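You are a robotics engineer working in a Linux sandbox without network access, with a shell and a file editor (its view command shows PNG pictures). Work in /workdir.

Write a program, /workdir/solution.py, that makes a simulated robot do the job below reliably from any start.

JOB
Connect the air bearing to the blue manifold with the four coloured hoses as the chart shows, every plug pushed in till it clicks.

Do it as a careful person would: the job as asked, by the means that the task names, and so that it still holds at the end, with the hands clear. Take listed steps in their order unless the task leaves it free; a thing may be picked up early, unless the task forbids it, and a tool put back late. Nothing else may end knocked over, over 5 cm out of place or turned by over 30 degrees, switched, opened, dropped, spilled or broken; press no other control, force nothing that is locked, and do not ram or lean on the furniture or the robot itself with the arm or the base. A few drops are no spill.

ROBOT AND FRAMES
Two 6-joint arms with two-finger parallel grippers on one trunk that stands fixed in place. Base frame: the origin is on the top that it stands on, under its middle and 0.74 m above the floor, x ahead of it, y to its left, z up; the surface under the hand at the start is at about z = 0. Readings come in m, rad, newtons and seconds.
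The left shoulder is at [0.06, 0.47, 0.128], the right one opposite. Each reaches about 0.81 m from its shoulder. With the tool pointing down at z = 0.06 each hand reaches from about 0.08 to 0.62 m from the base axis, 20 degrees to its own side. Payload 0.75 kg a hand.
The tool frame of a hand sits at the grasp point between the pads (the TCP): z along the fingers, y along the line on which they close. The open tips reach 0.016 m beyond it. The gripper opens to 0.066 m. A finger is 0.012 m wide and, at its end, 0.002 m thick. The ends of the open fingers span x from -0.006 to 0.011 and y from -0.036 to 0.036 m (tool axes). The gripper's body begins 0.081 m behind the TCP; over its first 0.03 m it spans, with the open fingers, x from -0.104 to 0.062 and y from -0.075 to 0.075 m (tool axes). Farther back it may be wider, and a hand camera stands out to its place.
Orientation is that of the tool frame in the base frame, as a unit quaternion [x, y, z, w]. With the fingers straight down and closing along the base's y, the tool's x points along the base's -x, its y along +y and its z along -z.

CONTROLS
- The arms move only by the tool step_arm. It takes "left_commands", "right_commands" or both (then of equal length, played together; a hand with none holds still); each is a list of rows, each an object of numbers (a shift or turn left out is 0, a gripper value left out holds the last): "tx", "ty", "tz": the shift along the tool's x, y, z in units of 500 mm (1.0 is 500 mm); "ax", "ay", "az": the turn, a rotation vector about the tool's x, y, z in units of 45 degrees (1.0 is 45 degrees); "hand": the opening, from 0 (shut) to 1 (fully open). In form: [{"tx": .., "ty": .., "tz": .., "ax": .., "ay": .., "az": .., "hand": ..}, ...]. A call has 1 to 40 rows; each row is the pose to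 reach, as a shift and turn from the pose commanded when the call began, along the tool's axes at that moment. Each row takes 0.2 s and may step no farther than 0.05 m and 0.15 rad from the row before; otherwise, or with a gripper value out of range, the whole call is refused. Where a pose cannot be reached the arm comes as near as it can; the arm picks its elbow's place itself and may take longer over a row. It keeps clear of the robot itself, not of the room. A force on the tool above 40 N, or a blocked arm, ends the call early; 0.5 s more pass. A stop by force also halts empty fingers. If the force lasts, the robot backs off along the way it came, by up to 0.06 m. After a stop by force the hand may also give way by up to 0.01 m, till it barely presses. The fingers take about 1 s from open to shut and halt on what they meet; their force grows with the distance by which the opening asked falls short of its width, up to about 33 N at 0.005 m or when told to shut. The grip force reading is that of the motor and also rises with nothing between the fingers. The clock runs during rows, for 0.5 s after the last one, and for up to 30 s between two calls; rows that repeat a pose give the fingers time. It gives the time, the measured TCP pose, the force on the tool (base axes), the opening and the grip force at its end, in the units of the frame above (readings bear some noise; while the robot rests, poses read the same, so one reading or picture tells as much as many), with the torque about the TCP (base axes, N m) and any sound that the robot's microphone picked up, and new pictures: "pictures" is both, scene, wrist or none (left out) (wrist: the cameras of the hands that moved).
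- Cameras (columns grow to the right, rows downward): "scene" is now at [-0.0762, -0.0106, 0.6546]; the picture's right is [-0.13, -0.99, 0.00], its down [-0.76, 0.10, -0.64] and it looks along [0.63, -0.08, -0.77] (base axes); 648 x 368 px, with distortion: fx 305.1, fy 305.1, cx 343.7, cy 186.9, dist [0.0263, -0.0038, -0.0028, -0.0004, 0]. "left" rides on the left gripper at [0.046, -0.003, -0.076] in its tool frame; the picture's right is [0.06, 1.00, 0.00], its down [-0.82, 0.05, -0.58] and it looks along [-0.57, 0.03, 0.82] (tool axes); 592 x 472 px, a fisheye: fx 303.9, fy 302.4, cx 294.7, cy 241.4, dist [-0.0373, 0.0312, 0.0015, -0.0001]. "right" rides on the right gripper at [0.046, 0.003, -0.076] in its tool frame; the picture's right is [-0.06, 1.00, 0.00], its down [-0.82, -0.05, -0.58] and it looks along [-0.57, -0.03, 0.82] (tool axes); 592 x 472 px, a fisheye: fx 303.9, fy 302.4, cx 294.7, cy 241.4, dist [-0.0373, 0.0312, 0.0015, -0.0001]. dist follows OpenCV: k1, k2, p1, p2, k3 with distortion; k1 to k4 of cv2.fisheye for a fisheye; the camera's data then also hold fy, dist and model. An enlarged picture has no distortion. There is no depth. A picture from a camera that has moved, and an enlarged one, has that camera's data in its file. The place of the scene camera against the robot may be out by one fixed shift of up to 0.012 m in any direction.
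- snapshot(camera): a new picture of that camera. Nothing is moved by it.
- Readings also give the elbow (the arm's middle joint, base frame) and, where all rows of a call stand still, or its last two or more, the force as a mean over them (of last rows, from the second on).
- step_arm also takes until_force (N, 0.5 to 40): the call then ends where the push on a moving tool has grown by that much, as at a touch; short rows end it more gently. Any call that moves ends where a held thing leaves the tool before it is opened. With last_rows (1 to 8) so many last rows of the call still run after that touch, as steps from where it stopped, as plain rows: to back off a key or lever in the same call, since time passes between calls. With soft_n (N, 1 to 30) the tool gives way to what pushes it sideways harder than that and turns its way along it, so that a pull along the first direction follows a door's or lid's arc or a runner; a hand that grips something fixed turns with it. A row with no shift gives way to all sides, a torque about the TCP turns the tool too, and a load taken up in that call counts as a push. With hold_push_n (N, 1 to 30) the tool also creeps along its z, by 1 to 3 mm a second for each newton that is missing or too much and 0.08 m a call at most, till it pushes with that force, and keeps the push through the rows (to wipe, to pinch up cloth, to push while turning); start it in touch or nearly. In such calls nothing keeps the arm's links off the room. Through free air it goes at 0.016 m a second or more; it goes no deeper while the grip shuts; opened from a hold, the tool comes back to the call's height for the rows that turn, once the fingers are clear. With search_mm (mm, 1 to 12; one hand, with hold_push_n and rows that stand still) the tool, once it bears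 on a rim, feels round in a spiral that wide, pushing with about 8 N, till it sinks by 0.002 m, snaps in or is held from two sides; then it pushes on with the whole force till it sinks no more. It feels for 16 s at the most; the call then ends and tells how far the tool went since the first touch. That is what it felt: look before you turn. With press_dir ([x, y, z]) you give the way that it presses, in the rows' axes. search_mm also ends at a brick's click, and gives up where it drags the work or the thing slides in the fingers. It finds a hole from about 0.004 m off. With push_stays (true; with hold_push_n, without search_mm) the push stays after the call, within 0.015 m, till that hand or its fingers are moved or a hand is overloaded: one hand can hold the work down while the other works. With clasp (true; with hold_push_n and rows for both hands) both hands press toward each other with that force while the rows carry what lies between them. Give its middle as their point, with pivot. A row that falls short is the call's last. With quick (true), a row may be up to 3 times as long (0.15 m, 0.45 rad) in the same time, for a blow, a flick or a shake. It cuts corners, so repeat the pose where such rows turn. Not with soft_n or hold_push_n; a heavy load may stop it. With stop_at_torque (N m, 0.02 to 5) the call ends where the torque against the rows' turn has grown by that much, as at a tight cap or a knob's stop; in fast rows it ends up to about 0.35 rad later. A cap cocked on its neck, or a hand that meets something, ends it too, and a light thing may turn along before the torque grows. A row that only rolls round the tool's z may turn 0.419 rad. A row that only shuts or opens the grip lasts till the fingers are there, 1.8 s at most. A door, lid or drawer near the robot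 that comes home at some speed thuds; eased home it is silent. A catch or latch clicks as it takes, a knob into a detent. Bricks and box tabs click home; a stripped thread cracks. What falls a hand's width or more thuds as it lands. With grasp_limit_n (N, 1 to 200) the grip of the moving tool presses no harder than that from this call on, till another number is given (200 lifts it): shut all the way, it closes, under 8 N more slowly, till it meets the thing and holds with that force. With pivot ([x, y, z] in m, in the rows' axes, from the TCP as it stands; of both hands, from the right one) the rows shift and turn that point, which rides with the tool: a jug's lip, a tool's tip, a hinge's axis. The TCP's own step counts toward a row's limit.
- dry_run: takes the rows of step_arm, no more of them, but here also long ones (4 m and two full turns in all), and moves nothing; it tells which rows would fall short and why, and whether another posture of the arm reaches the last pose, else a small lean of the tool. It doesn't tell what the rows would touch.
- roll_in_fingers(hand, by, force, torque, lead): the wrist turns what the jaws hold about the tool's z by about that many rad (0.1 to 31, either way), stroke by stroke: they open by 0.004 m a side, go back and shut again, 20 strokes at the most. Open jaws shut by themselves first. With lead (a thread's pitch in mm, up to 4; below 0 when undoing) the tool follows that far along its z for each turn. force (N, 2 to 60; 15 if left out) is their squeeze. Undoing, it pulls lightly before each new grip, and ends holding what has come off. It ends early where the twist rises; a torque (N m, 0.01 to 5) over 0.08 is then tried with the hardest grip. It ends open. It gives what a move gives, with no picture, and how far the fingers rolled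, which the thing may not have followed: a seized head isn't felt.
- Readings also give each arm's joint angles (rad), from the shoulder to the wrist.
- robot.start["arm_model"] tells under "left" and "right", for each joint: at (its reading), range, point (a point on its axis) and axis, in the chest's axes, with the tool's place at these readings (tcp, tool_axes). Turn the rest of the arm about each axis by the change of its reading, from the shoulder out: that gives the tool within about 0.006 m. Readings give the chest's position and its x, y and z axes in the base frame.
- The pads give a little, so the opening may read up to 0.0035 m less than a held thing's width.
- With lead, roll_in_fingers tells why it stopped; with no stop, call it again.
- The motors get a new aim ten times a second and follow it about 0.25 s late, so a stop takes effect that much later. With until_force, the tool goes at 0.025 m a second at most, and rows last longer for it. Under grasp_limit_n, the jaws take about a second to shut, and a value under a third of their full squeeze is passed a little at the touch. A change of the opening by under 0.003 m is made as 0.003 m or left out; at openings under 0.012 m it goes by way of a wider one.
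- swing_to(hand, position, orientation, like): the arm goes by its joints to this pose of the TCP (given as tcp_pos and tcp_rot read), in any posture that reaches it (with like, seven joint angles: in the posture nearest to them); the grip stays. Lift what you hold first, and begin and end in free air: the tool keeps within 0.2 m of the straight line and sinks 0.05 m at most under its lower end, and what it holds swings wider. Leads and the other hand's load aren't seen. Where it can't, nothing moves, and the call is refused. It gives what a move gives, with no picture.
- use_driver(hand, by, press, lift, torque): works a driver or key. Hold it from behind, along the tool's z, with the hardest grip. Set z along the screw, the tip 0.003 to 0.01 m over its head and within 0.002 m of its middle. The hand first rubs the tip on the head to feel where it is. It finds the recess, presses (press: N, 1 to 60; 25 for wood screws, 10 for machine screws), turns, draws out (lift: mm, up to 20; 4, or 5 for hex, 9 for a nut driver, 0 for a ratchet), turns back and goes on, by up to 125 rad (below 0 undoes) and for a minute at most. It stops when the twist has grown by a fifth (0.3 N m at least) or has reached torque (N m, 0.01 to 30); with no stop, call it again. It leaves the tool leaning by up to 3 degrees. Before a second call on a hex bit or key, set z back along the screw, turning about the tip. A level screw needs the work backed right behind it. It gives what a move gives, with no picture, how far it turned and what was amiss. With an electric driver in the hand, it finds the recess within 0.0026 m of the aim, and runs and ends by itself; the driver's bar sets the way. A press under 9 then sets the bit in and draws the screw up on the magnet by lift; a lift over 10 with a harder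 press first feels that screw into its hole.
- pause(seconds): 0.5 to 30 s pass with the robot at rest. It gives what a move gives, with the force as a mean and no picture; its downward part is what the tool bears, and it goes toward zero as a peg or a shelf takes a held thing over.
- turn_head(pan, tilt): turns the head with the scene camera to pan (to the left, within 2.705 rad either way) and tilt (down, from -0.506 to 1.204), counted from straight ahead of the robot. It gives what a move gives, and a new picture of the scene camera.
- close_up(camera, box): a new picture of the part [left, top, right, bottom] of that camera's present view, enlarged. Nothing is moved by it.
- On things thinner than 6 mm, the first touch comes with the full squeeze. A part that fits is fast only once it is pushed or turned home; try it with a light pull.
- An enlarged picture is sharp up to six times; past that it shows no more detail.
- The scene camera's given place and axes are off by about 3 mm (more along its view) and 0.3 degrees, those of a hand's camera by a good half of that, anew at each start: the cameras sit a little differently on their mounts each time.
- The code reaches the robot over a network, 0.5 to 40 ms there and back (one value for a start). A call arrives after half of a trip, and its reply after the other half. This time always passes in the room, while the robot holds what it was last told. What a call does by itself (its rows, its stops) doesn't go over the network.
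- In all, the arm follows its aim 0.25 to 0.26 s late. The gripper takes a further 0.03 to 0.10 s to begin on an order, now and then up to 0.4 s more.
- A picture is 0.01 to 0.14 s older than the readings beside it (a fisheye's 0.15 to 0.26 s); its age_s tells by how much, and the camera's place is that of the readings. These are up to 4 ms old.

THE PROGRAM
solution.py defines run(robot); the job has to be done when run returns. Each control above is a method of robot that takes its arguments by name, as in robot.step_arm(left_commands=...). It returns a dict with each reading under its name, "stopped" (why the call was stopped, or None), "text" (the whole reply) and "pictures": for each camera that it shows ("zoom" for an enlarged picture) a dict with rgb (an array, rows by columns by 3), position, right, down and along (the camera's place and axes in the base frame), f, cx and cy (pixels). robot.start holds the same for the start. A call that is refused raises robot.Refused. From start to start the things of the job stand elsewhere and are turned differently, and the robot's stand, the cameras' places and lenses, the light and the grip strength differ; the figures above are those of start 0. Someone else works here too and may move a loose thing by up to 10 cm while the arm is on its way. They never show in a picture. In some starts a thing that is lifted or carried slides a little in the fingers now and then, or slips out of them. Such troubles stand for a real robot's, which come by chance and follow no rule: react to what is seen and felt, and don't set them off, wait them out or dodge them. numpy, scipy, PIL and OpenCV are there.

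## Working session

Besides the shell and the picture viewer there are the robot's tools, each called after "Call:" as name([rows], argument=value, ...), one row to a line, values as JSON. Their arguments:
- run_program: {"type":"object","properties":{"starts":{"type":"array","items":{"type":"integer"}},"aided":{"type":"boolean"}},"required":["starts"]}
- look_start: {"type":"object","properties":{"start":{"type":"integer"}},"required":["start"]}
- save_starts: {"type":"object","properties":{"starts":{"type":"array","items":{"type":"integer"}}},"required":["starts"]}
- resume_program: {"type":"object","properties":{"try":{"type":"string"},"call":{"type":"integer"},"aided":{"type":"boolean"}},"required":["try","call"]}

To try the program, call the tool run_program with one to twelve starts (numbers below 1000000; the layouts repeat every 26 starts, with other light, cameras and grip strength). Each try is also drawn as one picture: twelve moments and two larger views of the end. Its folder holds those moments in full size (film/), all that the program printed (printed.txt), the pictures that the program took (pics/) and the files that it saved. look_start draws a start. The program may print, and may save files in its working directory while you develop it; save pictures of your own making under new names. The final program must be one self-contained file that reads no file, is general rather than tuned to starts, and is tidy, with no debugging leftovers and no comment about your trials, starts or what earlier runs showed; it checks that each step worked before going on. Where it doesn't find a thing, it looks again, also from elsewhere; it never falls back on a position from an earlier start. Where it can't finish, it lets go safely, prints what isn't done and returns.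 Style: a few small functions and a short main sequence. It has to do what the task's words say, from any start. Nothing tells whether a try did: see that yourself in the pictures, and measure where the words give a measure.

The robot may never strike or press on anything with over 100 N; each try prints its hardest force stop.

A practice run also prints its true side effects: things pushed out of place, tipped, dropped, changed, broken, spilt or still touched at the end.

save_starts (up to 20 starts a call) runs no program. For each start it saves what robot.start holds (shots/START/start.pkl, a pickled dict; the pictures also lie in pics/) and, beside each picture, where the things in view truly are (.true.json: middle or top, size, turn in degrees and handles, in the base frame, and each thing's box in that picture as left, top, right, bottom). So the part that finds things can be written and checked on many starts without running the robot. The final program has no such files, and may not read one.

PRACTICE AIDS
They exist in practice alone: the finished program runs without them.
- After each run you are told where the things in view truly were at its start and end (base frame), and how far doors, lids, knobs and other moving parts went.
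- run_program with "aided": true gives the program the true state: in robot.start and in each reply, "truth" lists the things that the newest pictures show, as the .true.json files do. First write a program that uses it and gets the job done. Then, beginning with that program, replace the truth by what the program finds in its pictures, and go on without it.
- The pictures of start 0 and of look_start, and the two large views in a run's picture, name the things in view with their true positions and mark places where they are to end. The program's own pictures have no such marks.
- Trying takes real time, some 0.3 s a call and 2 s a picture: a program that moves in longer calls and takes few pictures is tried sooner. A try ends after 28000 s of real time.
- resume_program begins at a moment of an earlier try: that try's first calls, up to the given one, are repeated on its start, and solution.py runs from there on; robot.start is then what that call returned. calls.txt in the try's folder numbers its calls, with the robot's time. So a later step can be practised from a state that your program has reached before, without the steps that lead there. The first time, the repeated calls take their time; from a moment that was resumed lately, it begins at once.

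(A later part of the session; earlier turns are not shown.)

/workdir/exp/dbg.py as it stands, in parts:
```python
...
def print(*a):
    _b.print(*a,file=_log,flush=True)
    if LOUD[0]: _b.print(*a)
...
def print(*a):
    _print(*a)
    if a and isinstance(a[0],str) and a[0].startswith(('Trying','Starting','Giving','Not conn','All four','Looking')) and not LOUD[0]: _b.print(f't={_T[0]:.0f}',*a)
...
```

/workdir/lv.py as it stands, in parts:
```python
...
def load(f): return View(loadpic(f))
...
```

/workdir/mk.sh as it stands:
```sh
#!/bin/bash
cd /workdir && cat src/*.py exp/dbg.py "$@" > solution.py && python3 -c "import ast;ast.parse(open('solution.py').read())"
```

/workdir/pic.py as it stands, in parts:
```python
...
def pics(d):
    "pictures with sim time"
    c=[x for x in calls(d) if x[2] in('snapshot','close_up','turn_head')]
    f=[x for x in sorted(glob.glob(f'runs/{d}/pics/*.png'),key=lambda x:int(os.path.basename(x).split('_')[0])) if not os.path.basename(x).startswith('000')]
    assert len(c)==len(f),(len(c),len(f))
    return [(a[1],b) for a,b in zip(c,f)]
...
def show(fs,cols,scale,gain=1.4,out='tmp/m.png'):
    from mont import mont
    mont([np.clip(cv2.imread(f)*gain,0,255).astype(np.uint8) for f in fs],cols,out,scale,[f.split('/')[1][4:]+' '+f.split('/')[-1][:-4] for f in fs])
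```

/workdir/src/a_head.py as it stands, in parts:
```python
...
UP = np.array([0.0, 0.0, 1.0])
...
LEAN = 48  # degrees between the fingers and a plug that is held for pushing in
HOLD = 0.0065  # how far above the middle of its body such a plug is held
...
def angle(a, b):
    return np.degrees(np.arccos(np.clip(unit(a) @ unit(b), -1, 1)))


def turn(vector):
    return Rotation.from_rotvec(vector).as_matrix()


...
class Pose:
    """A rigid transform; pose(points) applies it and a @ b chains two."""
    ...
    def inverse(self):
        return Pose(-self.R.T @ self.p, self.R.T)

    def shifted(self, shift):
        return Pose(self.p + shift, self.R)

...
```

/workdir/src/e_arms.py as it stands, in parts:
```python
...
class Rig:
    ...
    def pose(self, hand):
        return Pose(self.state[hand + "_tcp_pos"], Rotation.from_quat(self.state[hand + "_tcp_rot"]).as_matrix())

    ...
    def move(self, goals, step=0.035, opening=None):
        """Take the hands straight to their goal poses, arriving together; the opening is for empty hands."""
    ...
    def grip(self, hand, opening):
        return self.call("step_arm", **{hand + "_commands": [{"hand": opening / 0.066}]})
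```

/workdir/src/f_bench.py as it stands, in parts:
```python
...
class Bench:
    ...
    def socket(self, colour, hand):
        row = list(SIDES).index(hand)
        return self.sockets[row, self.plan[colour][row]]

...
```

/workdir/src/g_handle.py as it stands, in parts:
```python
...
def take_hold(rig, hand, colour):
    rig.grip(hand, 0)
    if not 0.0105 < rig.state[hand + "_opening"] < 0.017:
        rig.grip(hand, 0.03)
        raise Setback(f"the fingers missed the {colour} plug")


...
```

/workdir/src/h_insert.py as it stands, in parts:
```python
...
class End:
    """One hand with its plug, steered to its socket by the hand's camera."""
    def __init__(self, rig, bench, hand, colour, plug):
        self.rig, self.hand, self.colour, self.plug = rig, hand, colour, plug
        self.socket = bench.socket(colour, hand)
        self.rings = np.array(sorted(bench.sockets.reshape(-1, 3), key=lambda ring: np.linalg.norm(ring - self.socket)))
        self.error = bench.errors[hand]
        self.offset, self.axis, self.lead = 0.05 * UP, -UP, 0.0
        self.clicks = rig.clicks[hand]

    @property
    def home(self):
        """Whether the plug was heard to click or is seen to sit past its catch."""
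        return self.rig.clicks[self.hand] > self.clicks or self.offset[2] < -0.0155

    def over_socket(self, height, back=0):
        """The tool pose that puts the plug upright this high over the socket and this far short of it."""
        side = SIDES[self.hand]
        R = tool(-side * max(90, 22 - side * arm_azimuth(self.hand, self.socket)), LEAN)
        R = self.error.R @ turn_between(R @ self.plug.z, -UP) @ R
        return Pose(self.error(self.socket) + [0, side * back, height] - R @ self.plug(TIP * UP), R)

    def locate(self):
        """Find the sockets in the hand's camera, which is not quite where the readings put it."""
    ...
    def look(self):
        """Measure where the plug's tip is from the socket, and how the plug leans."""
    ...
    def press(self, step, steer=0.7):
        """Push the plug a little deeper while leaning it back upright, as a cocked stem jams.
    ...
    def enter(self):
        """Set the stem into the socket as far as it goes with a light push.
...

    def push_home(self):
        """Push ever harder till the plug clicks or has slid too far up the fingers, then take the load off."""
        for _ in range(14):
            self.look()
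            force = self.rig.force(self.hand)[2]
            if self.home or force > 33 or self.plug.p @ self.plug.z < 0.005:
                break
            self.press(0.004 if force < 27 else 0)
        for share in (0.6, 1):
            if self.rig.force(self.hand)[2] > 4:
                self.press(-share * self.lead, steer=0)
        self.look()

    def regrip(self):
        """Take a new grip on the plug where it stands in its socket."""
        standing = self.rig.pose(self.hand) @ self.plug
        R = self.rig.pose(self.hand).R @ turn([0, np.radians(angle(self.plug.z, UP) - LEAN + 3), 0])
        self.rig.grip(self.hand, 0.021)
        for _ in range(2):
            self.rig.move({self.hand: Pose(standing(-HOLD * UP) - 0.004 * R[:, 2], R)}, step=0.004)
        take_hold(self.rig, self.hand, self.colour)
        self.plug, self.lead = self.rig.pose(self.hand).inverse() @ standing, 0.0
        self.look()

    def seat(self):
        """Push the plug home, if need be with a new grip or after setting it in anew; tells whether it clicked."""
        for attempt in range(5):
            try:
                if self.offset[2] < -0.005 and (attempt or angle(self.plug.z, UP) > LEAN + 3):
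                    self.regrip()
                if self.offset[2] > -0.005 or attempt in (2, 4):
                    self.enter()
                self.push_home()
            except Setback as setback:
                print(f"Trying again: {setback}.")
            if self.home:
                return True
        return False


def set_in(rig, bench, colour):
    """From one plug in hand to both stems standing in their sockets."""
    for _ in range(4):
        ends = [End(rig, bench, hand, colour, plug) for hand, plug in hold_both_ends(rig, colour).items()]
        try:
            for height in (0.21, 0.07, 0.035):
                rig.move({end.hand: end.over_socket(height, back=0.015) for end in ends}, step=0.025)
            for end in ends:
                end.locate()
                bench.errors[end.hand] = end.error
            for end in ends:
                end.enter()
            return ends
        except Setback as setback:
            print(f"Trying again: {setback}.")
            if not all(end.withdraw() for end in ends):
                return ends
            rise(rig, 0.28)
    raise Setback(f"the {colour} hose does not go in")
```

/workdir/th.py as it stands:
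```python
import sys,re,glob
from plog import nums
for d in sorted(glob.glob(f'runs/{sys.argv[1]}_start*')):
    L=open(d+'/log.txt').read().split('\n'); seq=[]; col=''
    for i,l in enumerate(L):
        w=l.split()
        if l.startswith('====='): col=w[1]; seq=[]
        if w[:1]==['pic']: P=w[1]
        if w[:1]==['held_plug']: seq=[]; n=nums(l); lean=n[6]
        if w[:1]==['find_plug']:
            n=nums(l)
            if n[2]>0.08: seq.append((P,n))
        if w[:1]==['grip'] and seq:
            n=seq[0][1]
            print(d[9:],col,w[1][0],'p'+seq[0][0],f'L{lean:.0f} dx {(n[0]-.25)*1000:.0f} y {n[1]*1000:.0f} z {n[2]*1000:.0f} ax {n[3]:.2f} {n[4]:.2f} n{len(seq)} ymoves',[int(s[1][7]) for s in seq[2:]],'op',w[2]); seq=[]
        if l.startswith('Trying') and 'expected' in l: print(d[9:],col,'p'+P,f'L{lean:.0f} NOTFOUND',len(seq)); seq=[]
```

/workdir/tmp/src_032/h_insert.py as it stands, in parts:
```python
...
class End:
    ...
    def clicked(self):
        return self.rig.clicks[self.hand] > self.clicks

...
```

```bash
cd /workdir && cp -r src tmp/src_035b && python3 - <<'E'
import json,glob,collections
c=collections.Counter()
for f in glob.glob('shots/*/pics/000_scene.true.json'):
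    d=json.load(open(f))
    for t in (d if isinstance(d,list) else d.get('things',d)): c[t['name']]+=1
print(c)
p='src/h_insert.py'; s=open(p).read()
s=s.replace('''            if self.home or force > 33 or self.plug.p @ self.plug.z < 0.005:
                break''','''            if self.home or force > 33 or self.plug.p @ self.plug.z < 0.005 or not self.standing:
                break''')
s=s.replace('''    def over_socket(self, height, back=0):''','''    @property
    def standing(self):
        """Whether the stem is far enough in for the plug to stand by itself."""
        return self.offset[2] < -0.005

    def over_socket(self, height, back=0):''')
old=s[s.index("    def regrip(self):"):s.index("def set_in(")]
new='''    def regrip(self):
        """Take a new grip on the plug where it stands in its socket."""
        rig, hand = self.rig, self.hand
        plug = rig.pose(hand) @ self.plug
        R = rig.pose(hand).R @ turn([0, np.radians(angle(self.plug.z, UP) - LEAN + 3), 0])
        goal = Pose(plug(-HOLD * UP) - 0.004 * R[:, 2], R)
        self.ease()
        rig.grip(hand, 0.021)
        for _ in range(5):
            rig.move({hand: goal}, step=0.004)
            if np.linalg.norm(rig.pose(hand).p - goal.p) < 0.002:
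                break
        rig.move({hand: rig.pose(hand).shifted(rig.force(hand) * 0.0007)}, step=0.004)
        take_hold(rig, hand, self.colour)
        self.plug, self.lead = rig.pose(hand).inverse() @ plug, 0.0
        self.look()

    def seat(self):
        """Push the plug home, if need be with a new grip or after setting it in anew; tells whether it clicked."""
        for attempt in range(6):
            camera_low = self.hand == "right" and angle(self.plug.z, UP) > LEAN + 3
            try:
                if self.standing and (attempt or camera_low):
                    self.regrip()
                if not self.standing or attempt in (2, 4):
                    self.enter()
                self.push_home()
            except Setback as setback:
                print(f"Trying again: {setback}.")
            if self.home:
                return True
        return False


'''
s=s.replace(old,new)
old=s[s.index("    def push_home(self):"):s.index("    def regrip(self):")]
new='''    def ease(self):
        """Take the push off the plug."""
        for share in (0.6, 1):
            if self.rig.force(self.hand)[2] > 4:
                self.press(-share * self.lead, steer=0)

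    def push_home(self):
        """Push ever harder till the plug clicks or has slid too far up the fingers."""
        for _ in range(14):
            self.look()
            force = self.rig.force(self.hand)[2]
            if self.home or not self.standing or force > 33 or self.plug.p @ self.plug.z < 0.005:
                break
            self.press(0.004 if force < 27 else 0)
        self.ease()
        self.look()

'''
s=s.replace(old,new)
open(p,'w').write(s)
E
cat > exp/e41.py <<'E'

_seat=End.seat
def _forced(self):
    try:
        if self.standing: self.regrip()
    except Setback as s: print('Trying (forced regrip failed)',s)
    return _seat(self)
End.seat=_forced
E
./mk.sh exp/e41.py
```

```text
Counter({'blue hose plug': 172, 'yellow hose plug': 172, 'red hose plug': 172, 'green hose plug': 172, 'blue test hose': 86, 'yellow test hose': 86, 'red test hose': 86, 'green test hose': 86, 'hose chart': 85})
```

Call:
run_program(starts=[1051,1022,1054,1006,1010,1014,1036,1012,27,1030,1042,1057])

```text
start 1051: the program ran to its end; ended at 612 s after 680 calls; force stops 0; side effects: none; picture: runs/041_start1051/film.png
truly, at the start (base frame, m): blue test hose middle [0.44, 0.139, 0.004]; blue hose plug middle [0.394, 0.055, 0.008], turned 158.0 degrees; blue hose plug middle [0.457, 0.044, 0.008], turned 169.0 degrees; yellow test hose middle [0.242, -0.508, 0.004]; yellow hose plug middle [0.257, -0.413, 0.008], turned 149.0 degrees; yellow hose plug middle [0.313, -0.443, 0.008], turned -24.0 degrees; red test hose middle [0.256, 0.121, 0.004]; red hose plug middle [0.254, 0.024, 0.008], turned 19.0 degrees; red hose plug middle [0.315, 0.044, 0.008], turned -163.0 degrees; green test hose middle [0.437, -0.512, 0.004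]; green hose plug middle [0.425, -0.416, 0.008], turned 164.0 degrees; green hose plug middle [0.487, -0.429, 0.008], turned 161.0 degrees
truly, at the end (base frame, m): blue test hose middle [0.418, -0.132, 0.136]; blue hose plug middle [0.433, -0.066, 0.052], turned 161.0 degrees; blue hose plug middle [0.391, -0.185, 0.046], turned 155.0 degrees; yellow test hose middle [0.354, -0.123, 0.131]; yellow hose plug middle [0.307, -0.185, 0.046], turned 2.0 degrees; yellow hose plug middle [0.391, -0.065, 0.046], turned 25.0 degrees; red test hose middle [0.396, -0.126, 0.131]; red hose plug middle [0.349, -0.065, 0.046], turned 172.0 degrees; red hose plug middle [0.433, -0.185, 0.046], turned 154.0 degrees; green test hose middle [0.334, -0.125, 0.134]; green hose plug middle [0.349, -0.185, 0.046], turned 14.0 degrees; green hose plug middle [0.307, -0.065, 0.046], turned 19.0 degrees
t=408 Trying (forced regrip failed) the fingers missed the blue plug
t=408 Trying again: the blue plug has slipped out of the fingers.
t=416 Trying again: the fingers missed the blue plug.
t=423 Trying again: the fingers missed the blue plug.
t=433 Trying again: the fingers missed the blue plug.
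t=442 Trying again: the fingers missed the blue plug.
t=448 Trying again: the fingers missed the blue plug.
t=612 Not connected: blue

start 1022: the program ran to its end; ended at 2072 s after 1638 calls; force stops 3, the hardest at 40 N; side effects: none; picture: runs/041_start1022/film.png
truly, at the start (base frame, m): blue test hose middle [0.369, 0.256, 0.004]; blue hose plug middle [0.3, 0.188, 0.008], turned 142.0 degrees; blue hose plug middle [0.358, 0.16, 0.008], turned 153.0 degrees; yellow test hose middle [0.115, -0.3, 0.004]; yellow hose plug middle [0.081, -0.21, 0.008], turned 178.0 degrees; yellow hose plug middle [0.144, -0.208, 0.008], turned 6.0 degrees; red test hose middle [0.22, 0.053, 0.027]; red hose plug middle [0.128, 0.029, 0.008], turned -37.0 degrees; red hose plug middle [0.18, -0.013, 0.008], turned -28.0 degrees; green test hose middle [0.349, -0.361, 0.004]; green hose plug middle [0.32, -0.268, 0.008], turned 174.0 degrees; green hose plug middle [0.384, -0.27, 0.008], turned 171.0 degrees; hose chart middle [0.529, -0.03, 0.133], turned -92.0 degrees
truly, at the end (base frame, m): blue test hose middle [0.307, -0.024, 0.133]; blue hose plug middle [0.291, -0.085, 0.046], turned 32.0 degrees; blue hose plug middle [0.333, 0.035, 0.046], turned 8.0 degrees; yellow test hose middle [0.257, -0.011, 0.13]; yellow hose plug middle [0.291, 0.035, 0.046], turned 139.0 degrees; yellow hose plug middle [0.207, -0.085, 0.049], turned 156.0 degrees; red test hose middle [0.261, -0.043, 0.111]; red hose plug middle [0.249, 0.035, 0.046], turned -171.0 degrees; red hose plug middle [0.333, -0.085, 0.046], turned 131.0 degrees; green test hose middle [0.221, -0.025, 0.133]; green hose plug middle [0.207, 0.035, 0.046], turned 148.0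 degrees; green hose plug middle [0.249, -0.085, 0.046], turned 165.0 degrees
 Trying again: the fingers missed the red plug.
t=195 Trying again: the red plug is not where it was expected.
t=231 Trying again: the red plug is not where it was expected.
t=269 Trying again: the fingers missed the red plug.
t=305 Trying again: the red plug is not where it was expected.
t=340 Trying again: the red plug is not where it was expected.
t=363 Starting over: the red plugs do not come to sit well in the fingers.
t=452 Trying again: the fingers missed the red plug.
t=491 Trying again: the fingers missed the red plug.
t=530 Trying again: the fingers missed the red plug.
t=566 Trying again: the red plug is not where it was expected.
t=602 Trying again: the red plug is not where it was expected.
t=638 Trying again: the red plug is not where it was expected.
t=677 Trying again: the fingers missed the red plug.
t=713 Trying again: the red plug is not where it was expected.
t=736 Starting over: the red plugs do not come to sit well in the fingers.
t=1256 Trying again: the fingers missed the red plug.
t=1294 Trying again: the fingers missed the red plug.
t=1330 Trying again: a move was stopped (stopped in row 2 (right hand): the force on the tool passed its limit at 40 N (the readings are from after the stop); the commanded pose is now the measured one).
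t=1369 Trying again: the fingers missed the red plug.
t=1408 Trying again: the fingers missed the red plug.
t=1447 Trying again: the fingers missed the red plug.
t=1482 Trying again: a move was stopped (stopped in row 2 (right hand): the force on the tool passed its limit at 40 N (the readings are from after the stop); the commanded pose is now the measured one).
t=1521 Trying again: the fingers missed the red plug.
t=1544 Starting over: the red plugs do not come to sit well in the fingers.
t=1630 Trying again: the fingers missed the red plug.
t=1669 Trying again: the fingers missed the red plug.
t=1705 Trying again: the red plug is not where it was expected.
t=1745 Trying again: the fingers missed the red plug.
t=1784 Trying again: the fingers missed the red plug.
t=1820 Trying again: a move was stopped (stopped in row 2 (right hand): the force on the tool passed its limit at 40 N (the readings are from after the stop); the commanded pose is now the measured one).
t=1856 Trying again: the red plug is not where it was expected.
t=1892 Trying again: the red plug is not where it was expected.
t=1914 Starting over: the red plugs do not come to sit well in the fingers.
t=2072 All four hoses are connected.

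start 1054: the program ran to its end; ended at 581 s after 666 calls; force stops 0; side effects: none; picture: runs/041_start1054/film.png
truly, at the start (base frame, m): blue test hose middle [0.4, 0.342, 0.004]; blue hose plug middle [0.358, 0.254, 0.008], turned 161.0 degrees; blue hose plug middle [0.422, 0.247, 0.008], turned 173.0 degrees; yellow test hose middle [0.093, -0.308, 0.004]; yellow hose plug middle [0.122, -0.216, 0.008], turned 140.0 degrees; yellow hose plug middle [0.174, -0.254, 0.008], turned -33.0 degrees; red test hose middle [0.214, 0.302, 0.004]; red hose plug middle [0.231, 0.207, 0.008], turned 30.0 degrees; red hose plug middle [0.287, 0.239, 0.008], turned -152.0 degrees; green test hose middle [0.26, -0.276, 0.004]; green hose plug middle [0.245, -0.18, 0.008], turned 166.0 degrees; green hose plug middle [0.308, -0.192, 0.008], turned 163.0 degrees; hose chart middle [0.479, -0.041, 0.133], turned -85.0 degrees
truly, at the end (base frame, m): blue test hose middle [0.269, 0.071, 0.133]; blue hose plug middle [0.283, 0.135, 0.046], turned 170.0 degrees; blue hose plug middle [0.241, 0.015, 0.046], turned 155.0 degrees; yellow test hose middle [0.204, 0.077, 0.131]; yellow hose plug middle [0.157, 0.015, 0.046], turned 18.0 degrees; yellow hose plug middle [0.241, 0.135, 0.046], turned 26.0 degrees; red test hose middle [0.237, 0.073, 0.132]; red hose plug middle [0.283, 0.015, 0.046], turned 39.0 degrees; red hose plug middle [0.199, 0.135, 0.046], turned 25.0 degrees; green test hose middle [0.171, 0.074, 0.133]; green hose plug middle [0.157, 0.135, 0.046], turned 152.0 degrees; green hose plug middle [0.199, 0.015, 0.046], turned 175.0 degrees
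t=581 All four hoses are connected.

start 1006: the program ran to its end; ended at 650 s after 736 calls; force stops 0; side effects: none; picture: runs/041_start1006/film.png
truly, at the start (base frame, m): blue test hose middle [0.298, 0.245, 0.004]; blue hose plug middle [0.329, 0.15, 0.008], turned -145.0 degrees; blue hose plug middle [0.388, 0.203, 0.008], turned -136.0 degrees; yellow test hose middle [0.232, -0.392, 0.004]; yellow hose plug middle [0.187, -0.306, 0.008], turned -175.0 degrees; yellow hose plug middle [0.251, -0.297, 0.008], turned 12.0 degrees; red test hose middle [0.216, 0.306, 0.009]; red hose plug middle [0.193, 0.226, 0.01], turned -169.0 degrees; red hose plug middle [0.219, 0.217, 0.008], turned 177.0 degrees; green test hose middle [0.474, -0.33, 0.004]; green hose plug middle [0.437, -0.24, 0.008], turned 180.0 degrees; green hose plug middle [0.501, -0.237, 0.008], turned 176.0 degrees; hose chart middle [0.586, 0.092, 0.133], turned -98.0 degrees
truly, at the end (base frame, m): blue test hose middle [0.357, 0.027, 0.133]; blue hose plug middle [0.341, -0.035, 0.046], turned 3.0 degrees; blue hose plug middle [0.383, 0.085, 0.046], turned 26.0 degrees; yellow test hose middle [0.305, 0.025, 0.131]; yellow hose plug middle [0.257, -0.035, 0.046], turned 7.0 degrees; yellow hose plug middle [0.341, 0.085, 0.046], turned 12.0 degrees; red test hose middle [0.343, 0.023, 0.131]; red hose plug middle [0.299, 0.085, 0.046], turned -155.0 degrees; red hose plug middle [0.383, -0.035, 0.046], turned -140.0 degrees; green test hose middle [0.268, 0.023, 0.133]; green hose plug middle [0.257, 0.085, 0.046], turned 160.0 degrees; green hose plug middle [0.299, -0.035, 0.046], turned 167.0 degrees
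t=35 Trying again: the red plug is not where it was expected.
t=650 All four hoses are connected.

start 1010: the program ran to its end; ended at 622 s after 715 calls; force stops 0; side effects: none; picture: runs/041_start1010/film.png
truly, at the start (base frame, m): blue test hose middle [0.336, 0.239, 0.004]; blue hose plug middle [0.354, 0.144, 0.008], turned -163.0 degrees; blue hose plug middle [0.409, 0.176, 0.008], turned -151.0 degrees; yellow test hose middle [0.064, -0.267, 0.004]; yellow hose plug middle [0.085, -0.173, 0.008], turned 145.0 degrees; yellow hose plug middle [0.14, -0.207, 0.008], turned -22.0 degrees; red test hose middle [0.181, 0.292, 0.004]; red hose plug middle [0.167, 0.196, 0.008], turned 11.0 degrees; red hose plug middle [0.23, 0.208, 0.008], turned -171.0 degrees; green test hose middle [0.269, -0.358, 0.004]; green hose plug middle [0.299, -0.266, 0.008], turned 139.0 degrees; green hose plug middle [0.35, -0.305, 0.008], turned 136.0 degrees; hose chart middle [0.516, -0.096, 0.133], turned -89.0 degrees
truly, at the end (base frame, m): blue test hose middle [0.253, 0.025, 0.133]; blue hose plug middle [0.241, -0.035, 0.046], turned -10.0 degrees; blue hose plug middle [0.283, 0.085, 0.046], turned 25.0 degrees; yellow test hose middle [0.205, 0.026, 0.131]; yellow hose plug middle [0.157, -0.035, 0.046], turned 21.0 degrees; yellow hose plug middle [0.241, 0.085, 0.046], turned 31.0 degrees; red test hose middle [0.233, 0.022, 0.131]; red hose plug middle [0.283, -0.035, 0.046], turned 21.0 degrees; red hose plug middle [0.199, 0.085, 0.046], turned 23.0 degrees; green test hose middle [0.171, 0.025, 0.133]; green hose plug middle [0.157, 0.085, 0.046], turned 150.0 degrees; green hose plug middle [0.199, -0.035, 0.046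], turned 167.0 degrees
t=622 All four hoses are connected.

start 1014: the program ran to its end; ended at 621 s after 705 calls; force stops 0; side effects: none; picture: runs/041_start1014/film.png
truly, at the start (base frame, m): blue test hose middle [0.381, 0.255, 0.006]; blue hose plug middle [0.427, 0.172, 0.008], turned 36.0 degrees; blue hose plug middle [0.459, 0.204, 0.008], turned 37.0 degrees; yellow test hose middle [0.245, -0.347, 0.004]; yellow hose plug middle [0.189, -0.268, 0.008], turned -167.0 degrees; yellow hose plug middle [0.251, -0.25, 0.008], turned 20.0 degrees; red test hose middle [0.312, 0.272, 0.006]; red hose plug middle [0.251, 0.196, 0.008], turned 161.0 degrees; red hose plug middle [0.317, 0.174, 0.008], turned 164.0 degrees; green test hose middle [0.389, -0.305, 0.004]; green hose plug middle [0.372, -0.21, 0.008], turned 161.0 degrees; green hose plug middle [0.435, -0.22, 0.008], turned 163.0 degrees; hose chart middle [0.617, -0.01, 0.133], turned -88.0 degrees
truly, at the end (base frame, m): blue test hose middle [0.361, 0.024, 0.133]; blue hose plug middle [0.383, 0.085, 0.046], turned -170.0 degrees; blue hose plug middle [0.341, -0.035, 0.046], turned -167.0 degrees; yellow test hose middle [0.305, 0.025, 0.131]; yellow hose plug middle [0.257, -0.035, 0.046], turned 11.0 degrees; yellow hose plug middle [0.341, 0.085, 0.046], turned 14.0 degrees; red test hose middle [0.332, 0.022, 0.131]; red hose plug middle [0.383, -0.035, 0.046], turned 21.0 degrees; red hose plug middle [0.299, 0.085, 0.046], turned 26.0 degrees; green test hose middle [0.268, 0.023, 0.133]; green hose plug middle [0.257, 0.085, 0.046], turned 165.0 degrees; green hose plug middle [0.299, -0.035, 0.046], turned 165.0 degrees
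t=621 All four hoses are connected.

start 1036: the program ran to its end; ended at 640 s after 699 calls; force stops 0; side effects: none; picture: runs/041_start1036/film.png
truly, at the start (base frame, m): blue test hose middle [0.336, 0.239, 0.004]; blue hose plug middle [0.354, 0.144, 0.008], turned -163.0 degrees; blue hose plug middle [0.409, 0.175, 0.008], turned -151.0 degrees; yellow test hose middle [0.064, -0.267, 0.004]; yellow hose plug middle [0.085, -0.173, 0.008], turned 145.0 degrees; yellow hose plug middle [0.14, -0.207, 0.008], turned -23.0 degrees; red test hose middle [0.181, 0.292, 0.004]; red hose plug middle [0.167, 0.196, 0.008], turned 11.0 degrees; red hose plug middle [0.23, 0.208, 0.008], turned -171.0 degrees; green test hose middle [0.269, -0.358, 0.004]; green hose plug middle [0.299, -0.266, 0.008], turned 139.0 degrees; green hose plug middle [0.35, -0.305, 0.008], turned 136.0 degrees; hose chart middle [0.516, -0.096, 0.133], turned -89.0 degrees
truly, at the end (base frame, m): blue test hose middle [0.25, 0.025, 0.133]; blue hose plug middle [0.241, -0.035, 0.046], turned 5.0 degrees; blue hose plug middle [0.283, 0.085, 0.046], turned 14.0 degrees; yellow test hose middle [0.201, 0.023, 0.131]; yellow hose plug middle [0.157, -0.035, 0.046], turned 3.0 degrees; yellow hose plug middle [0.241, 0.085, 0.046], turned -25.0 degrees; red test hose middle [0.231, 0.021, 0.13]; red hose plug middle [0.283, -0.035, 0.046], turned 14.0 degrees; red hose plug middle [0.199, 0.085, 0.046], turned 25.0 degrees; green test hose middle [0.171, 0.024, 0.133]; green hose plug middle [0.157, 0.085, 0.046], turned 159.0 degrees; green hose plug middle [0.199, -0.035, 0.046], turned 170.0 degrees
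t=192 Trying again: the fingers missed the yellow plug.
t=640 All four hoses are connected.

start 1012: the program ran to its end; ended at 696 s after 824 calls; force stops 0; side effects: none; picture: runs/041_start1012/film.png
truly, at the start (base frame, m): blue test hose middle [0.375, 0.138, 0.004]; blue hose plug middle [0.383, 0.042, 0.008], turned -169.0 degrees; blue hose plug middle [0.441, 0.067, 0.008], turned -158.0 degrees; yellow test hose middle [0.247, -0.472, 0.004]; yellow hose plug middle [0.196, -0.39, 0.008], turned -170.0 degrees; yellow hose plug middle [0.258, -0.376, 0.008], turned 17.0 degrees; red test hose middle [0.185, 0.134, 0.004]; red hose plug middle [0.18, 0.037, 0.008], turned 17.0 degrees; red hose plug middle [0.241, 0.055, 0.008], turned -165.0 degrees; green test hose middle [0.359, -0.458, 0.004]; green hose plug middle [0.345, -0.362, 0.008], turned 160.0 degrees; green hose plug middle [0.408, -0.374, 0.008], turned 162.0 degrees; hose chart middle [0.555, -0.204, 0.133], turned -87.0 degrees
truly, at the end (base frame, m): blue test hose middle [0.319, -0.126, 0.134]; blue hose plug middle [0.333, -0.065, 0.046], turned 173.0 degrees; blue hose plug middle [0.291, -0.185, 0.046], turned 159.0 degrees; yellow test hose middle [0.242, -0.12, 0.131]; yellow hose plug middle [0.291, -0.065, 0.046], turned 156.0 degrees; yellow hose plug middle [0.207, -0.185, 0.046], turned 155.0 degrees; red test hose middle [0.298, -0.123, 0.131]; red hose plug middle [0.249, -0.065, 0.046], turned 178.0 degrees; red hose plug middle [0.333, -0.185, 0.046], turned 161.0 degrees; green test hose middle [0.234, -0.124, 0.133]; green hose plug middle [0.249, -0.185, 0.046], turned 14.0 degrees; green hose plug middle [0.207, -0.065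, 0.046], turned 32.0 degrees; hose chart middle [0.555, -0.204, 0.133], turned -87.0 degrees
t=696 All four hoses are connected.

start 27: the program ran to its end; ended at 724 s after 800 calls; force stops 0; side effects: none; picture: runs/041_start27/film.png
truly, at the start (base frame, m): blue test hose middle [0.467, 0.248, 0.004]; blue hose plug middle [0.402, 0.181, 0.008], turned 146.0 degrees; blue hose plug middle [0.457, 0.15, 0.008], turned 150.0 degrees; yellow test hose middle [0.288, -0.36, 0.004]; yellow hose plug middle [0.292, -0.263, 0.008], turned 155.0 degrees; yellow hose plug middle [0.351, -0.287, 0.008], turned -17.0 degrees; red test hose middle [0.151, 0.172, 0.004]; red hose plug middle [0.15, 0.076, 0.008], turned 19.0 degrees; red hose plug middle [0.21, 0.096, 0.008], turned -163.0 degrees; green test hose middle [0.476, -0.362, 0.004]; green hose plug middle [0.45, -0.268, 0.008], turned 172.0 degrees; green hose plug middle [0.514, -0.273, 0.008], turned 169.0 degrees; hose chart middle [0.635, 0.073, 0.133], turned -80.0 degrees
truly, at the end (base frame, m): blue test hose middle [0.418, 0.025, 0.133]; blue hose plug middle [0.433, 0.085, 0.046], turned 175.0 degrees; blue hose plug middle [0.391, -0.035, 0.046], turned 153.0 degrees; yellow test hose middle [0.351, 0.022, 0.131]; yellow hose plug middle [0.307, -0.035, 0.046], turned -3.0 degrees; yellow hose plug middle [0.391, 0.085, 0.046], turned -62.0 degrees; red test hose middle [0.378, 0.023, 0.129]; red hose plug middle [0.433, -0.035, 0.046], turned 16.0 degrees; red hose plug middle [0.349, 0.085, 0.046], turned 30.0 degrees; green test hose middle [0.32, 0.024, 0.133]; green hose plug middle [0.307, 0.085, 0.046], turned 168.0 degrees; green hose plug middle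 [0.349, -0.035, 0.046], turned 163.0 degrees
t=204 Trying again: the fingers missed the yellow plug.
t=233 Trying again: the yellow plug is not where it was expected.
t=724 All four hoses are connected.

start 1030: the program ran to its end; ended at 676 s after 802 calls; force stops 0; side effects: none; picture: runs/041_start1030/film.png
truly, at the start (base frame, m): blue test hose middle [0.427, 0.278, 0.004]; blue hose plug middle [0.354, 0.215, 0.008], turned 137.0 degrees; blue hose plug middle [0.409, 0.183, 0.008], turned 149.0 degrees; yellow test hose middle [0.099, -0.272, 0.004]; yellow hose plug middle [0.132, -0.181, 0.008], turned 138.0 degrees; yellow hose plug middle [0.182, -0.221, 0.008], turned -35.0 degrees; red test hose middle [0.107, 0.261, 0.004]; red hose plug middle [0.1, 0.164, 0.008], turned 16.0 degrees; red hose plug middle [0.162, 0.181, 0.008], turned -167.0 degrees; green test hose middle [0.415, -0.398, 0.004]; green hose plug middle [0.343, -0.333, 0.008], turned -155.0 degrees; green hose plug middle [0.399, -0.303, 0.008], turned -158.0 degrees; hose chart middle [0.588, -0.058, 0.133], turned -91.0 degrees
truly, at the end (base frame, m): blue test hose middle [0.368, 0.022, 0.134]; blue hose plug middle [0.383, 0.085, 0.046], turned 173.0 degrees; blue hose plug middle [0.341, -0.035, 0.046], turned 151.0 degrees; yellow test hose middle [0.304, 0.027, 0.131]; yellow hose plug middle [0.257, -0.035, 0.046], turned 6.0 degrees; yellow hose plug middle [0.341, 0.085, 0.046], turned 30.0 degrees; red test hose middle [0.343, 0.024, 0.131]; red hose plug middle [0.299, 0.085, 0.046], turned 173.0 degrees; red hose plug middle [0.383, -0.035, 0.046], turned 145.0 degrees; green test hose middle [0.282, 0.025, 0.134]; green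 hose plug middle [0.299, -0.035, 0.046], turned 7.0 degrees; green hose plug middle [0.257, 0.085, 0.046], turned 41.0 degrees
t=676 All four hoses are connected.

start 1042: the program ran to its end; ended at 659 s after 742 calls; force stops 0; side effects: none; picture: runs/041_start1042/film.png
truly, at the start (base frame, m): blue test hose middle [0.482, 0.216, 0.004]; blue hose plug middle [0.439, 0.129, 0.008], turned 160.0 degrees; blue hose plug middle [0.503, 0.121, 0.008], turned 172.0 degrees; yellow test hose middle [0.29, -0.441, 0.004]; yellow hose plug middle [0.221, -0.373, 0.008], turned -157.0 degrees; yellow hose plug middle [0.279, -0.345, 0.008], turned 30.0 degrees; red test hose middle [0.25, 0.221, 0.004]; red hose plug middle [0.234, 0.125, 0.008], turned 10.0 degrees; red hose plug middle [0.297, 0.136, 0.008], turned -172.0 degrees; green test hose middle [0.376, -0.436, 0.004]; green hose plug middle [0.352, -0.342, 0.008], turned 171.0 degrees; green hose plug middle [0.416, -0.347, 0.008], turned 168.0 degrees; hose chart middle [0.64, -0.221, 0.133], turned -89.0 degrees
truly, at the end (base frame, m): blue test hose middle [0.403, -0.073, 0.133]; blue hose plug middle [0.391, -0.135, 0.046], turned -5.0 degrees; blue hose plug middle [0.433, -0.015, 0.046], turned 15.0 degrees; yellow test hose middle [0.339, -0.071, 0.131]; yellow hose plug middle [0.391, -0.015, 0.046], turned 163.0 degrees; yellow hose plug middle [0.307, -0.135, 0.046], turned 164.0 degrees; red test hose middle [0.383, -0.077, 0.131]; red hose plug middle [0.433, -0.135, 0.046], turned 18.0 degrees; red hose plug middle [0.349, -0.015, 0.046], turned 34.0 degrees; green test hose middle [0.331, -0.075, 0.134]; green hose plug middle [0.349, -0.135, 0.046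], turned 9.0 degrees; green hose plug middle [0.307, -0.015, 0.046], turned 23.0 degrees
t=659 All four hoses are connected.

start 1057: the program ran to its end; ended at 613 s after 693 calls; force stops 0; side effects: none; picture: runs/041_start1057/film.png
truly, at the start (base frame, m): blue test hose middle [0.387, 0.194, 0.004]; blue hose plug middle [0.319, 0.124, 0.008], turned 143.0 degrees; blue hose plug middle [0.377, 0.097, 0.008], turned 154.0 degrees; yellow test hose middle [0.051, -0.265, 0.004]; yellow hose plug middle [0.081, -0.174, 0.008], turned 139.0 degrees; yellow hose plug middle [0.132, -0.213, 0.008], turned -33.0 degrees; red test hose middle [0.103, 0.164, 0.004]; red hose plug middle [0.135, 0.073, 0.008], turned 39.0 degrees; red hose plug middle [0.185, 0.113, 0.008], turned -143.0 degrees; green test hose middle [0.31, -0.426, 0.004]; green hose plug middle [0.321, -0.329, 0.008], turned 151.0 degrees; green hose plug middle [0.378, -0.357, 0.008], turned 147.0 degrees; hose chart middle [0.562, -0.024, 0.133], turned -92.0 degrees
truly, at the end (base frame, m): blue test hose middle [0.317, -0.028, 0.134]; blue hose plug middle [0.333, 0.035, 0.046], turned 167.0 degrees; blue hose plug middle [0.291, -0.085, 0.046], turned 157.0 degrees; yellow test hose middle [0.255, -0.023, 0.131]; yellow hose plug middle [0.207, -0.085, 0.046], turned 9.0 degrees; yellow hose plug middle [0.291, 0.035, 0.046], turned 26.0 degrees; red test hose middle [0.296, -0.026, 0.131]; red hose plug middle [0.249, 0.035, 0.046], turned 170.0 degrees; red hose plug middle [0.333, -0.085, 0.046], turned 165.0 degrees; green test hose middle [0.222, -0.026, 0.133]; green hose plug middle [0.207, 0.035, 0.046], turned -176.0 degrees; green hose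 plug middle [0.249, -0.085, 0.046], turned 172.0 degrees
t=613 All four hoses are connected.
```

```bash
cd /workdir; python3 plog.py 041_start1051 blue | cut -c1-700; grep -n -B22 "forced regrip" runs/041_start1051/log.txt | grep -v fit_plug | cut -c1-190; cat pic.py
```

```text
===== blue t=302.2
 held: l[L89 a-0 r-0 z9 NO] l[L93 a0 r0 z7 NO] r[L46 a9 r1 z5] r[L46 a9 r1 z6] l[L44 a8 r-0 z7] r[L46 a9 r1 z5]
t=358.5 p161  >> step_arm ['left hand out of reach, approached as far as the arm can: row 9 (row 9: the arm is stretched; short by 0.007 m and 0.017 rad)'] LOCl[-7,5,-4] LOCr[-8,3,-0]
 l t=371.9 E(1,-3,-2): (3,2,29|1,-1|6,8) (2,1,17|-0,-0|7,5) (1,-3,11|0,-0|6,5) (-1,1,3|-0,0|7,4) (-2,1,2|-0,-0|7,4) (-0,-1,0|-0,-0|7,5) (-0,1,-0|0,2|6,4) (0,-1,-3|0,-2|7,5) F5 (0,-1,-3|-0,-0|7,7) F3 (-0,-1,-8|-0,-0|6,5) F3 (-0,-1,-9|-0,-1|7,5)
 r t=388.2 E(0,3,-3): (-4,-4,11|-0,-1|6,7) (-0,-0,6|-0,-0|6,6) (3,3,5|0,0|6,7) (2,2,4|0,0|6,6) (-1,-0,1|0,-1|7,7) (-1,0,-1|0,-1|7,6) (0,0,-3|0,0|7,6) F10 (0,1,-3|0,1|6,6) F8 (0,1,-6|0,2|7,6) F6 (0,1,-9|0,-0|7,5)
t=405.5 p184 Trying (forced regrip failed) the fingers missed the blue plug
t=405.5 p185 Trying again: the blue plug has slipped out of the fingers.
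t=414.1 p185 Trying again: the fingers missed the blue plug.
t=420.8 p185 Trying again: the fingers missed the blue plug.
t=430.4 p185 Trying again: the fingers missed the blue plug.
t=439.6 p185 Trying again: the fingers missed the blue plug.
t=445.9 p185 Trying again: the fingers missed the blue plug. F4
 r t=453.3 E(0,3,-3): (0,1,-10|-0,-0|6,6)
t=453.3 p186  regrip right
 r t=453.3 E(0,3,-3): (0,1,-10|-0,-1|6,6) F6 (0,1,-10|0,-1|7,7) F10 (0,1,-10|0,-0|7,5) F14 (0,1,-11|0,1|6,4) F16 (0,1,-12|0,1|6,5) F18 (0,1,-12|1,1|7,4) SNAP F15 (0,-0,-16|0,-3|6,3) F3 LOCr[-6,2,-0] (-0,-1,-16|-0,-4|6,2)
787-pic 181 right
788-    look right off [ 0.1  0.4 -3. ] tilt [0.3 0.3] q [0.73 0.63] E [ 0.2  3.2 -3. ] lean 46 p [ 6.8 -1.5  6. ]
789-t=396.0 r [ 0.392 -0.187  0.072] err [0.7 0.2 2.7] 0.7° F [-0.4, -2.9, 9.6] op 0.0146 q [ 1.13  0.84 -1.89]
790-    press right step 3 lead 3 F [-0.4 -2.9  9.6]
791-pic 182 right
792-    look right off [ 0.2  0.8 -3.2] tilt [0.2 1.4] q [0.65 0.58] E [ 0.2  3.2 -2.9] lean 46 p [ 6.8 -1.3  5.8]
793-t=397.1 r [ 0.392 -0.187  0.069] err [ 0.3 -0.2  0.4] 0.5° F [-3.4, -3.5, 8.1] op 0.0146 q [ 1.12  0.83 -1.88]
794-    press right step 3 lead 3 F [-3.4 -3.5  8.1]
795-pic 183 right
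796-    look right off [ 0.   0.9 -5.8] tilt [0.1 1.6] q [0.71 0.57] E [-0.1  3.3 -2.9] lean 45 p [ 6.7 -1.5  5.9]
797-t=398.1 r [ 0.392 -0.186  0.066] err [ 0.5  0.2 -0.4] 0.4° F [-2.7, -2.2, 5.5] op 0.0146 q [ 1.1   0.81 -1.87]
798-    press right step 3 lead 3 F [-2.7 -2.2  5.5]
799-pic 184 right
800-    look right off [ 0.1  0.6 -9.3] tilt [ 0.4 -0. ] q [0.66 0.53] E [ 0.8  3.2 -2.9] lean 45 p [ 7.  -1.9  5.8]
801-    grip left 0.0205 0.0
802-t=400.4 l [ 0.428 -0.063  0.053] err [ -1.4   0.2 -10.4] 1.1° F [10.9, -10.8, -1.0] op 0.0207 q [ 0.71  0.78 -1.21]
803-t=401.8 l [ 0.428 -0.063  0.055] err [-1.4  0.4 -8.3] 0.9° F [15.4, -15.8, -5.0] op 0.0207 q [ 0.72  0.77 -1.21]
804-t=403.1 l [ 0.428 -0.062  0.059] err [-0.5  0.9 -4.2] 0.4° F [3.3, -5.0, -7.3] op 0.0205 q [ 0.72  0.77 -1.22]
805-t=404.2 l [ 0.429 -0.063  0.065] err [-0.1  0.6  1.4] 0.2° F [7.2, -8.4, -5.0] op 0.0205 q [ 0.72  0.78 -1.22]
806-t=405.5 l [ 0.435 -0.069  0.081] err [ 0.7 -0.8 19.7] 1.9° F [-12.8, 13.8, 0.3] op 0.0207 q [ 0.7   0.78 -1.2 ]
807-    grip left 0.0052 32.9
808-    grip left 0.0302 0.0
809:Trying (forced regrip failed) the fingers missed the blue plug
import glob,re,sys,os,cv2,numpy as np,json
def calls(d): return [(int(l.split()[0]),float(l.split()[1]),l.split()[3]) for l in open(f'runs/{d}/calls.txt') if l[0].isdigit()]
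def pics(d):
    "pictures with sim time"
    c=[x for x in calls(d) if x[2] in('snapshot','close_up','turn_head')]
    f=[x for x in sorted(glob.glob(f'runs/{d}/pics/*.png'),key=lambda x:int(os.path.basename(x).split('_')[0])) if not os.path.basename(x).startswith('000')]
    assert len(c)==len(f),(len(c),len(f))
    return [(a[1],b) for a,b in zip(c,f)]
def before(d,t,k=1,kind=''):
    return [f for tt,f in pics(d) if tt<=t+0.5 and re.search(kind,f)][-k:]
def show(fs,cols,scale,gain=1.4,out='tmp/m.png'):
    from mont import mont
    mont([np.clip(cv2.imread(f)*gain,0,255).astype(np.uint8) for f in fs],cols,out,scale,[f.split('/')[1][4:]+' '+f.split('/')[-1][:-4] for f in fs])
```

```bash
cd /workdir && python3 plog.py 041_start1022 yellow | cut -c1-900; python3 th.py 041 | grep start1022 | head -24
```

```text
===== yellow t=744.5
 held: r[L92 a-0 r0 z8 NO] l[L48 a7 r1 z6] r[L91 a-0 r0 z9 NO] l[L48 a7 r1 z6] l[L48 a7 r0 z5] r[L46 a8 r-3 z7] LOCl[-8,-9,-3] LOCr[-3,-8,-7]
 l t=817.3 E(1,-1,-4): (-5,5,10|-1,1|6,5) (-0,-0,5|-0,0|6,4) (3,-4,7|1,-0|5,6) (2,-2,5|0,-0|6,6) (-0,2,0|-0,1|7,5) (-2,2,-0|-0,0|6,4) (-1,2,-0|-0,1|6,6) (1,-1,3|-0,1|6,7) (1,-1,2|-0,1|7,3) (1,-3,2|-0,0|7,5) (-1,-1,-1|-0,0|6,5) (-1,-1,-1|-0,-0|6,5) (0,-2,-3|-0,-2|7,5) F5 (-0,-0,-4|-0,-2|6,4) F5 (0,-0,-6|0,-0|6,4) F6 (-0,0,-9|-0,-0|6,4)
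 r t=838.6 E(-2,-0,3): (-1,-6,10|-1,-1|8,7) (3,1,6|0,0|8,9) (1,3,6|0,0|8,7) (-0,1,3|-0,-0|7,7) (-1,-0,0|-0,-0|8,7) (0,2,-2|0,4|8,6) F6 (0,1,-5|-1,-0|8,5) F9 (0,1,-5|-1,-3|8,6) F6 (0,-0,-8|0,-2|8,6) F7 (0,-0,-9|0,-1|8,6) F3
 l t=855.3 E(0,-1,-4): (-0,-1,-10|1,1|6,4)
t=855.3 p209  regrip left
 l t=855.3 E(0,-1,-4): (0,-0,-9|2,2|6,5) F3 (-0,-1,-8|-0,-1|6,5) F4 (-0,-1,-9|-0,-1|6,4) F6 (-0,-1,-9|-0,-0|7,5) F12 (0,-1,-10|-0,-0|6,4) F16 (0,-2,-10|-0,-0|7,3) F19 (0,-1,-10|-0,0|6,3) F22 (0,-1,-10|0,1|7,4) F22 (0,-1,-10|1,1|6,5) F25 (-0,-1,-11|0,0|6,5) F28 (0,-1,-12|0,1|7,4) SNAP F21 (0,1,-17|0,0|6,3) F2 (0,2,-16|0,2|6,2) F2
 r t=878.8 E(-2,-0,3): (-0,-0,-10|-2,-5|6,5)
t=878.8 p223  regrip right
 r t=878.8 E(-2,-0,3): (-0,-0,-9|-3,-2|8,6) F5 (-0,0,-9|-1,-2|8,5) F8 (0,0,-9|-0,-1|7,5) F11 (0,0,-10|1,-0|7,4) F14 (0,0,-11|0,-0|8,4) F20 (-0,0,-12|0,-1|8,4) F22 (0,-0,-12|0,-1|8,4) SNAP F20 (-0,-0,-16|0,0|7,2) F-0 LOCr[-6,-2,-3] (-0,-3,-15|0,-3|8,1)
start1022 red r p11 L89 dx -67 y 23 z 258 ax -0.17 0.00 n5 ymoves [0, -1, 0] op 0.0145
start1022 red l p19 L52 dx -40 y -37 z 207 ax 0.17 -0.24 n4 ymoves [1, 1] op 0.0145
start1022 red p31 L44 NOTFOUND 5
start1022 red r p33 L44 dx -24 y 31 z 188 ax -0.37 0.01 n6 ymoves [4, 20, 24, 29] op 0.0
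start1022 red r p40 L50 dx -27 y 34 z 178 ax -0.38 -0.01 n6 ymoves [4, 20, 23, 26] op 0.0
start1022 red p52 L56 NOTFOUND 5
start1022 red p59 L56 NOTFOUND 5
start1022 red r p61 L56 dx -25 y 32 z 181 ax -0.39 -0.00 n6 ymoves [4, 20, 25, 27] op 0.0
start1022 red p73 L59 NOTFOUND 5
start1022 red p80 L62 NOTFOUND 5
start1022 red r p87 L73 dx -63 y 37 z 223 ax -0.21 0.17 n6 ymoves [0, -1, 0, 0] op 0.0149
start1022 red l p96 L51 dx -39 y -31 z 203 ax 0.10 -0.15 n5 ymoves [0, 0, 0] op 0.0145
start1022 red r p104 L45 dx -24 y 34 z 177 ax -0.37 0.02 n6 ymoves [4, 17, 19, 21] op 0.0
start1022 red r p111 L48 dx -24 y 36 z 180 ax -0.38 0.01 n6 ymoves [3, 18, 20, 25] op 0.0
start1022 red r p118 L49 dx -27 y 35 z 176 ax -0.37 0.11 n6 ymoves [6, 19, 25, 26] op 0.0
start1022 red p130 L51 NOTFOUND 5
start1022 red p137 L51 NOTFOUND 5
start1022 red p144 L52 NOTFOUND 5
start1022 red r p146 L52 dx -24 y 38 z 173 ax -0.38 0.03 n6 ymoves [5, 20, 23, 26] op 0.0
start1022 red p158 L56 NOTFOUND 5
start1022 yellow l p166 L92 dx 26 y -25 z 264 ax -0.04 -0.21 n6 ymoves [1, 1, 0, 0] op 0.0145
start1022 yellow r p175 L48 dx -37 y 18 z 211 ax -0.03 0.25 n4 ymoves [-1, 0] op 0.0149
start1022 blue r p241 L88 dx 39 y 19 z 238 ax -0.05 0.17 n6 ymoves [1, 0, 1, 0] op 0.0145
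start1022 blue l p250 L48 dx -41 y -28 z 220 ax -0.09 -0.23 n4 ymoves [0, 1] op 0.0145
```

```bash
cd /workdir && grep -n "stopped in row" runs/041_start1022/log.txt | cut -c1-80; n=$(grep -n "stopped in row" runs/041_start1022/log.txt | head -1 | cut -d: -f1); sed -n "$((n-16)),$((n+3))p" runs/041_start1022/log.txt | grep -v fit_plug | cut -c1-170; python3 - <<'E'
from pic import *
d='041_start1022'
sc=[(t,f) for t,f in pics(d) if 'zoom' in f]
P=pics(d)
fs=[P[i][1] for i in (33,34,35,36,37,38)]
show(fs,3,0.8)
E
```

```text
2023:   >> step_arm ['stopped in row 2 (right hand): the force on the tool passe
2024:Trying again: a move was stopped (stopped in row 2 (right hand): the force 
2185:   >> step_arm ['stopped in row 2 (right hand): the force on the tool passe
2186:Trying again: a move was stopped (stopped in row 2 (right hand): the force 
2585:   >> step_arm ['stopped in row 2 (right hand): the force on the tool passe
2586:Trying again: a move was stopped (stopped in row 2 (right hand): the force 
t=1325.9 r [ 0.228 -0.015  0.18 ] err [-1.7 -2.2 -4.8] 0.8° F [-5.4, -8.1, -1.0] op 0.066 q [ 1.07  0.91 -1.01]
pic 405 right
    find_plug [0.23  0.034 0.18 ] [-0.372 -0.002 -0.928] moved [ 5. -1.  4.]
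t=1327.2 r [0.233 0.018 0.184] err [-0.6 -1.2 -4.9] 1.3° F [-8.9, -13.7, -5.6] op 0.066 q [ 0.98  0.91 -0.89]
pic 406 right
    find_plug [0.234 0.037 0.18 ] [-0.375  0.017 -0.927] moved [4. 3. 0.]
t=1328.3 r [0.236 0.031 0.182] err [-2.1 -2.9 -7.2] 1.8° F [-12.4, -20.3, -9.1] op 0.066 q [ 0.96  0.92 -0.86]
pic 407 right
    find_plug [0.241 0.051 0.18 ] [-0.363  0.069 -0.929] moved [ 7. 14. -0.]
t=1329.4 r [0.241 0.044 0.178] err [ -3.6  -3.6 -10.1] 2.6° F [-17.9, -31.3, -13.0] op 0.066 q [ 0.95  0.92 -0.82]
pic 408 right
    find_plug [0.249 0.069 0.18 ] [-0.348  0.133 -0.928] moved [ 9. 17. -0.]
   >> step_arm ['stopped in row 2 (right hand): the force on the tool passed its limit at 40 N (the readings are from after the stop); the commanded pose is now the measu
Trying again: a move was stopped (stopped in row 2 (right hand): the force on the tool passed its limit at 40 N (the readings are from after the stop); the commanded pose
t=1331.7 r [ 0.243 -0.031  0.171] err [2.1 1.1 3.3] 1.2° F [8.8, 10.1, -1.4] op 0.066 q [ 1.    0.96 -0.98]
t=1334.4 l [0.252 0.223 0.46 ] err [ 2.4  3.1 -0.2] 0.3° F [5.5, -3.6, 6.6] op 0.0145 q [ 1.33  1.37 -1.27]
```

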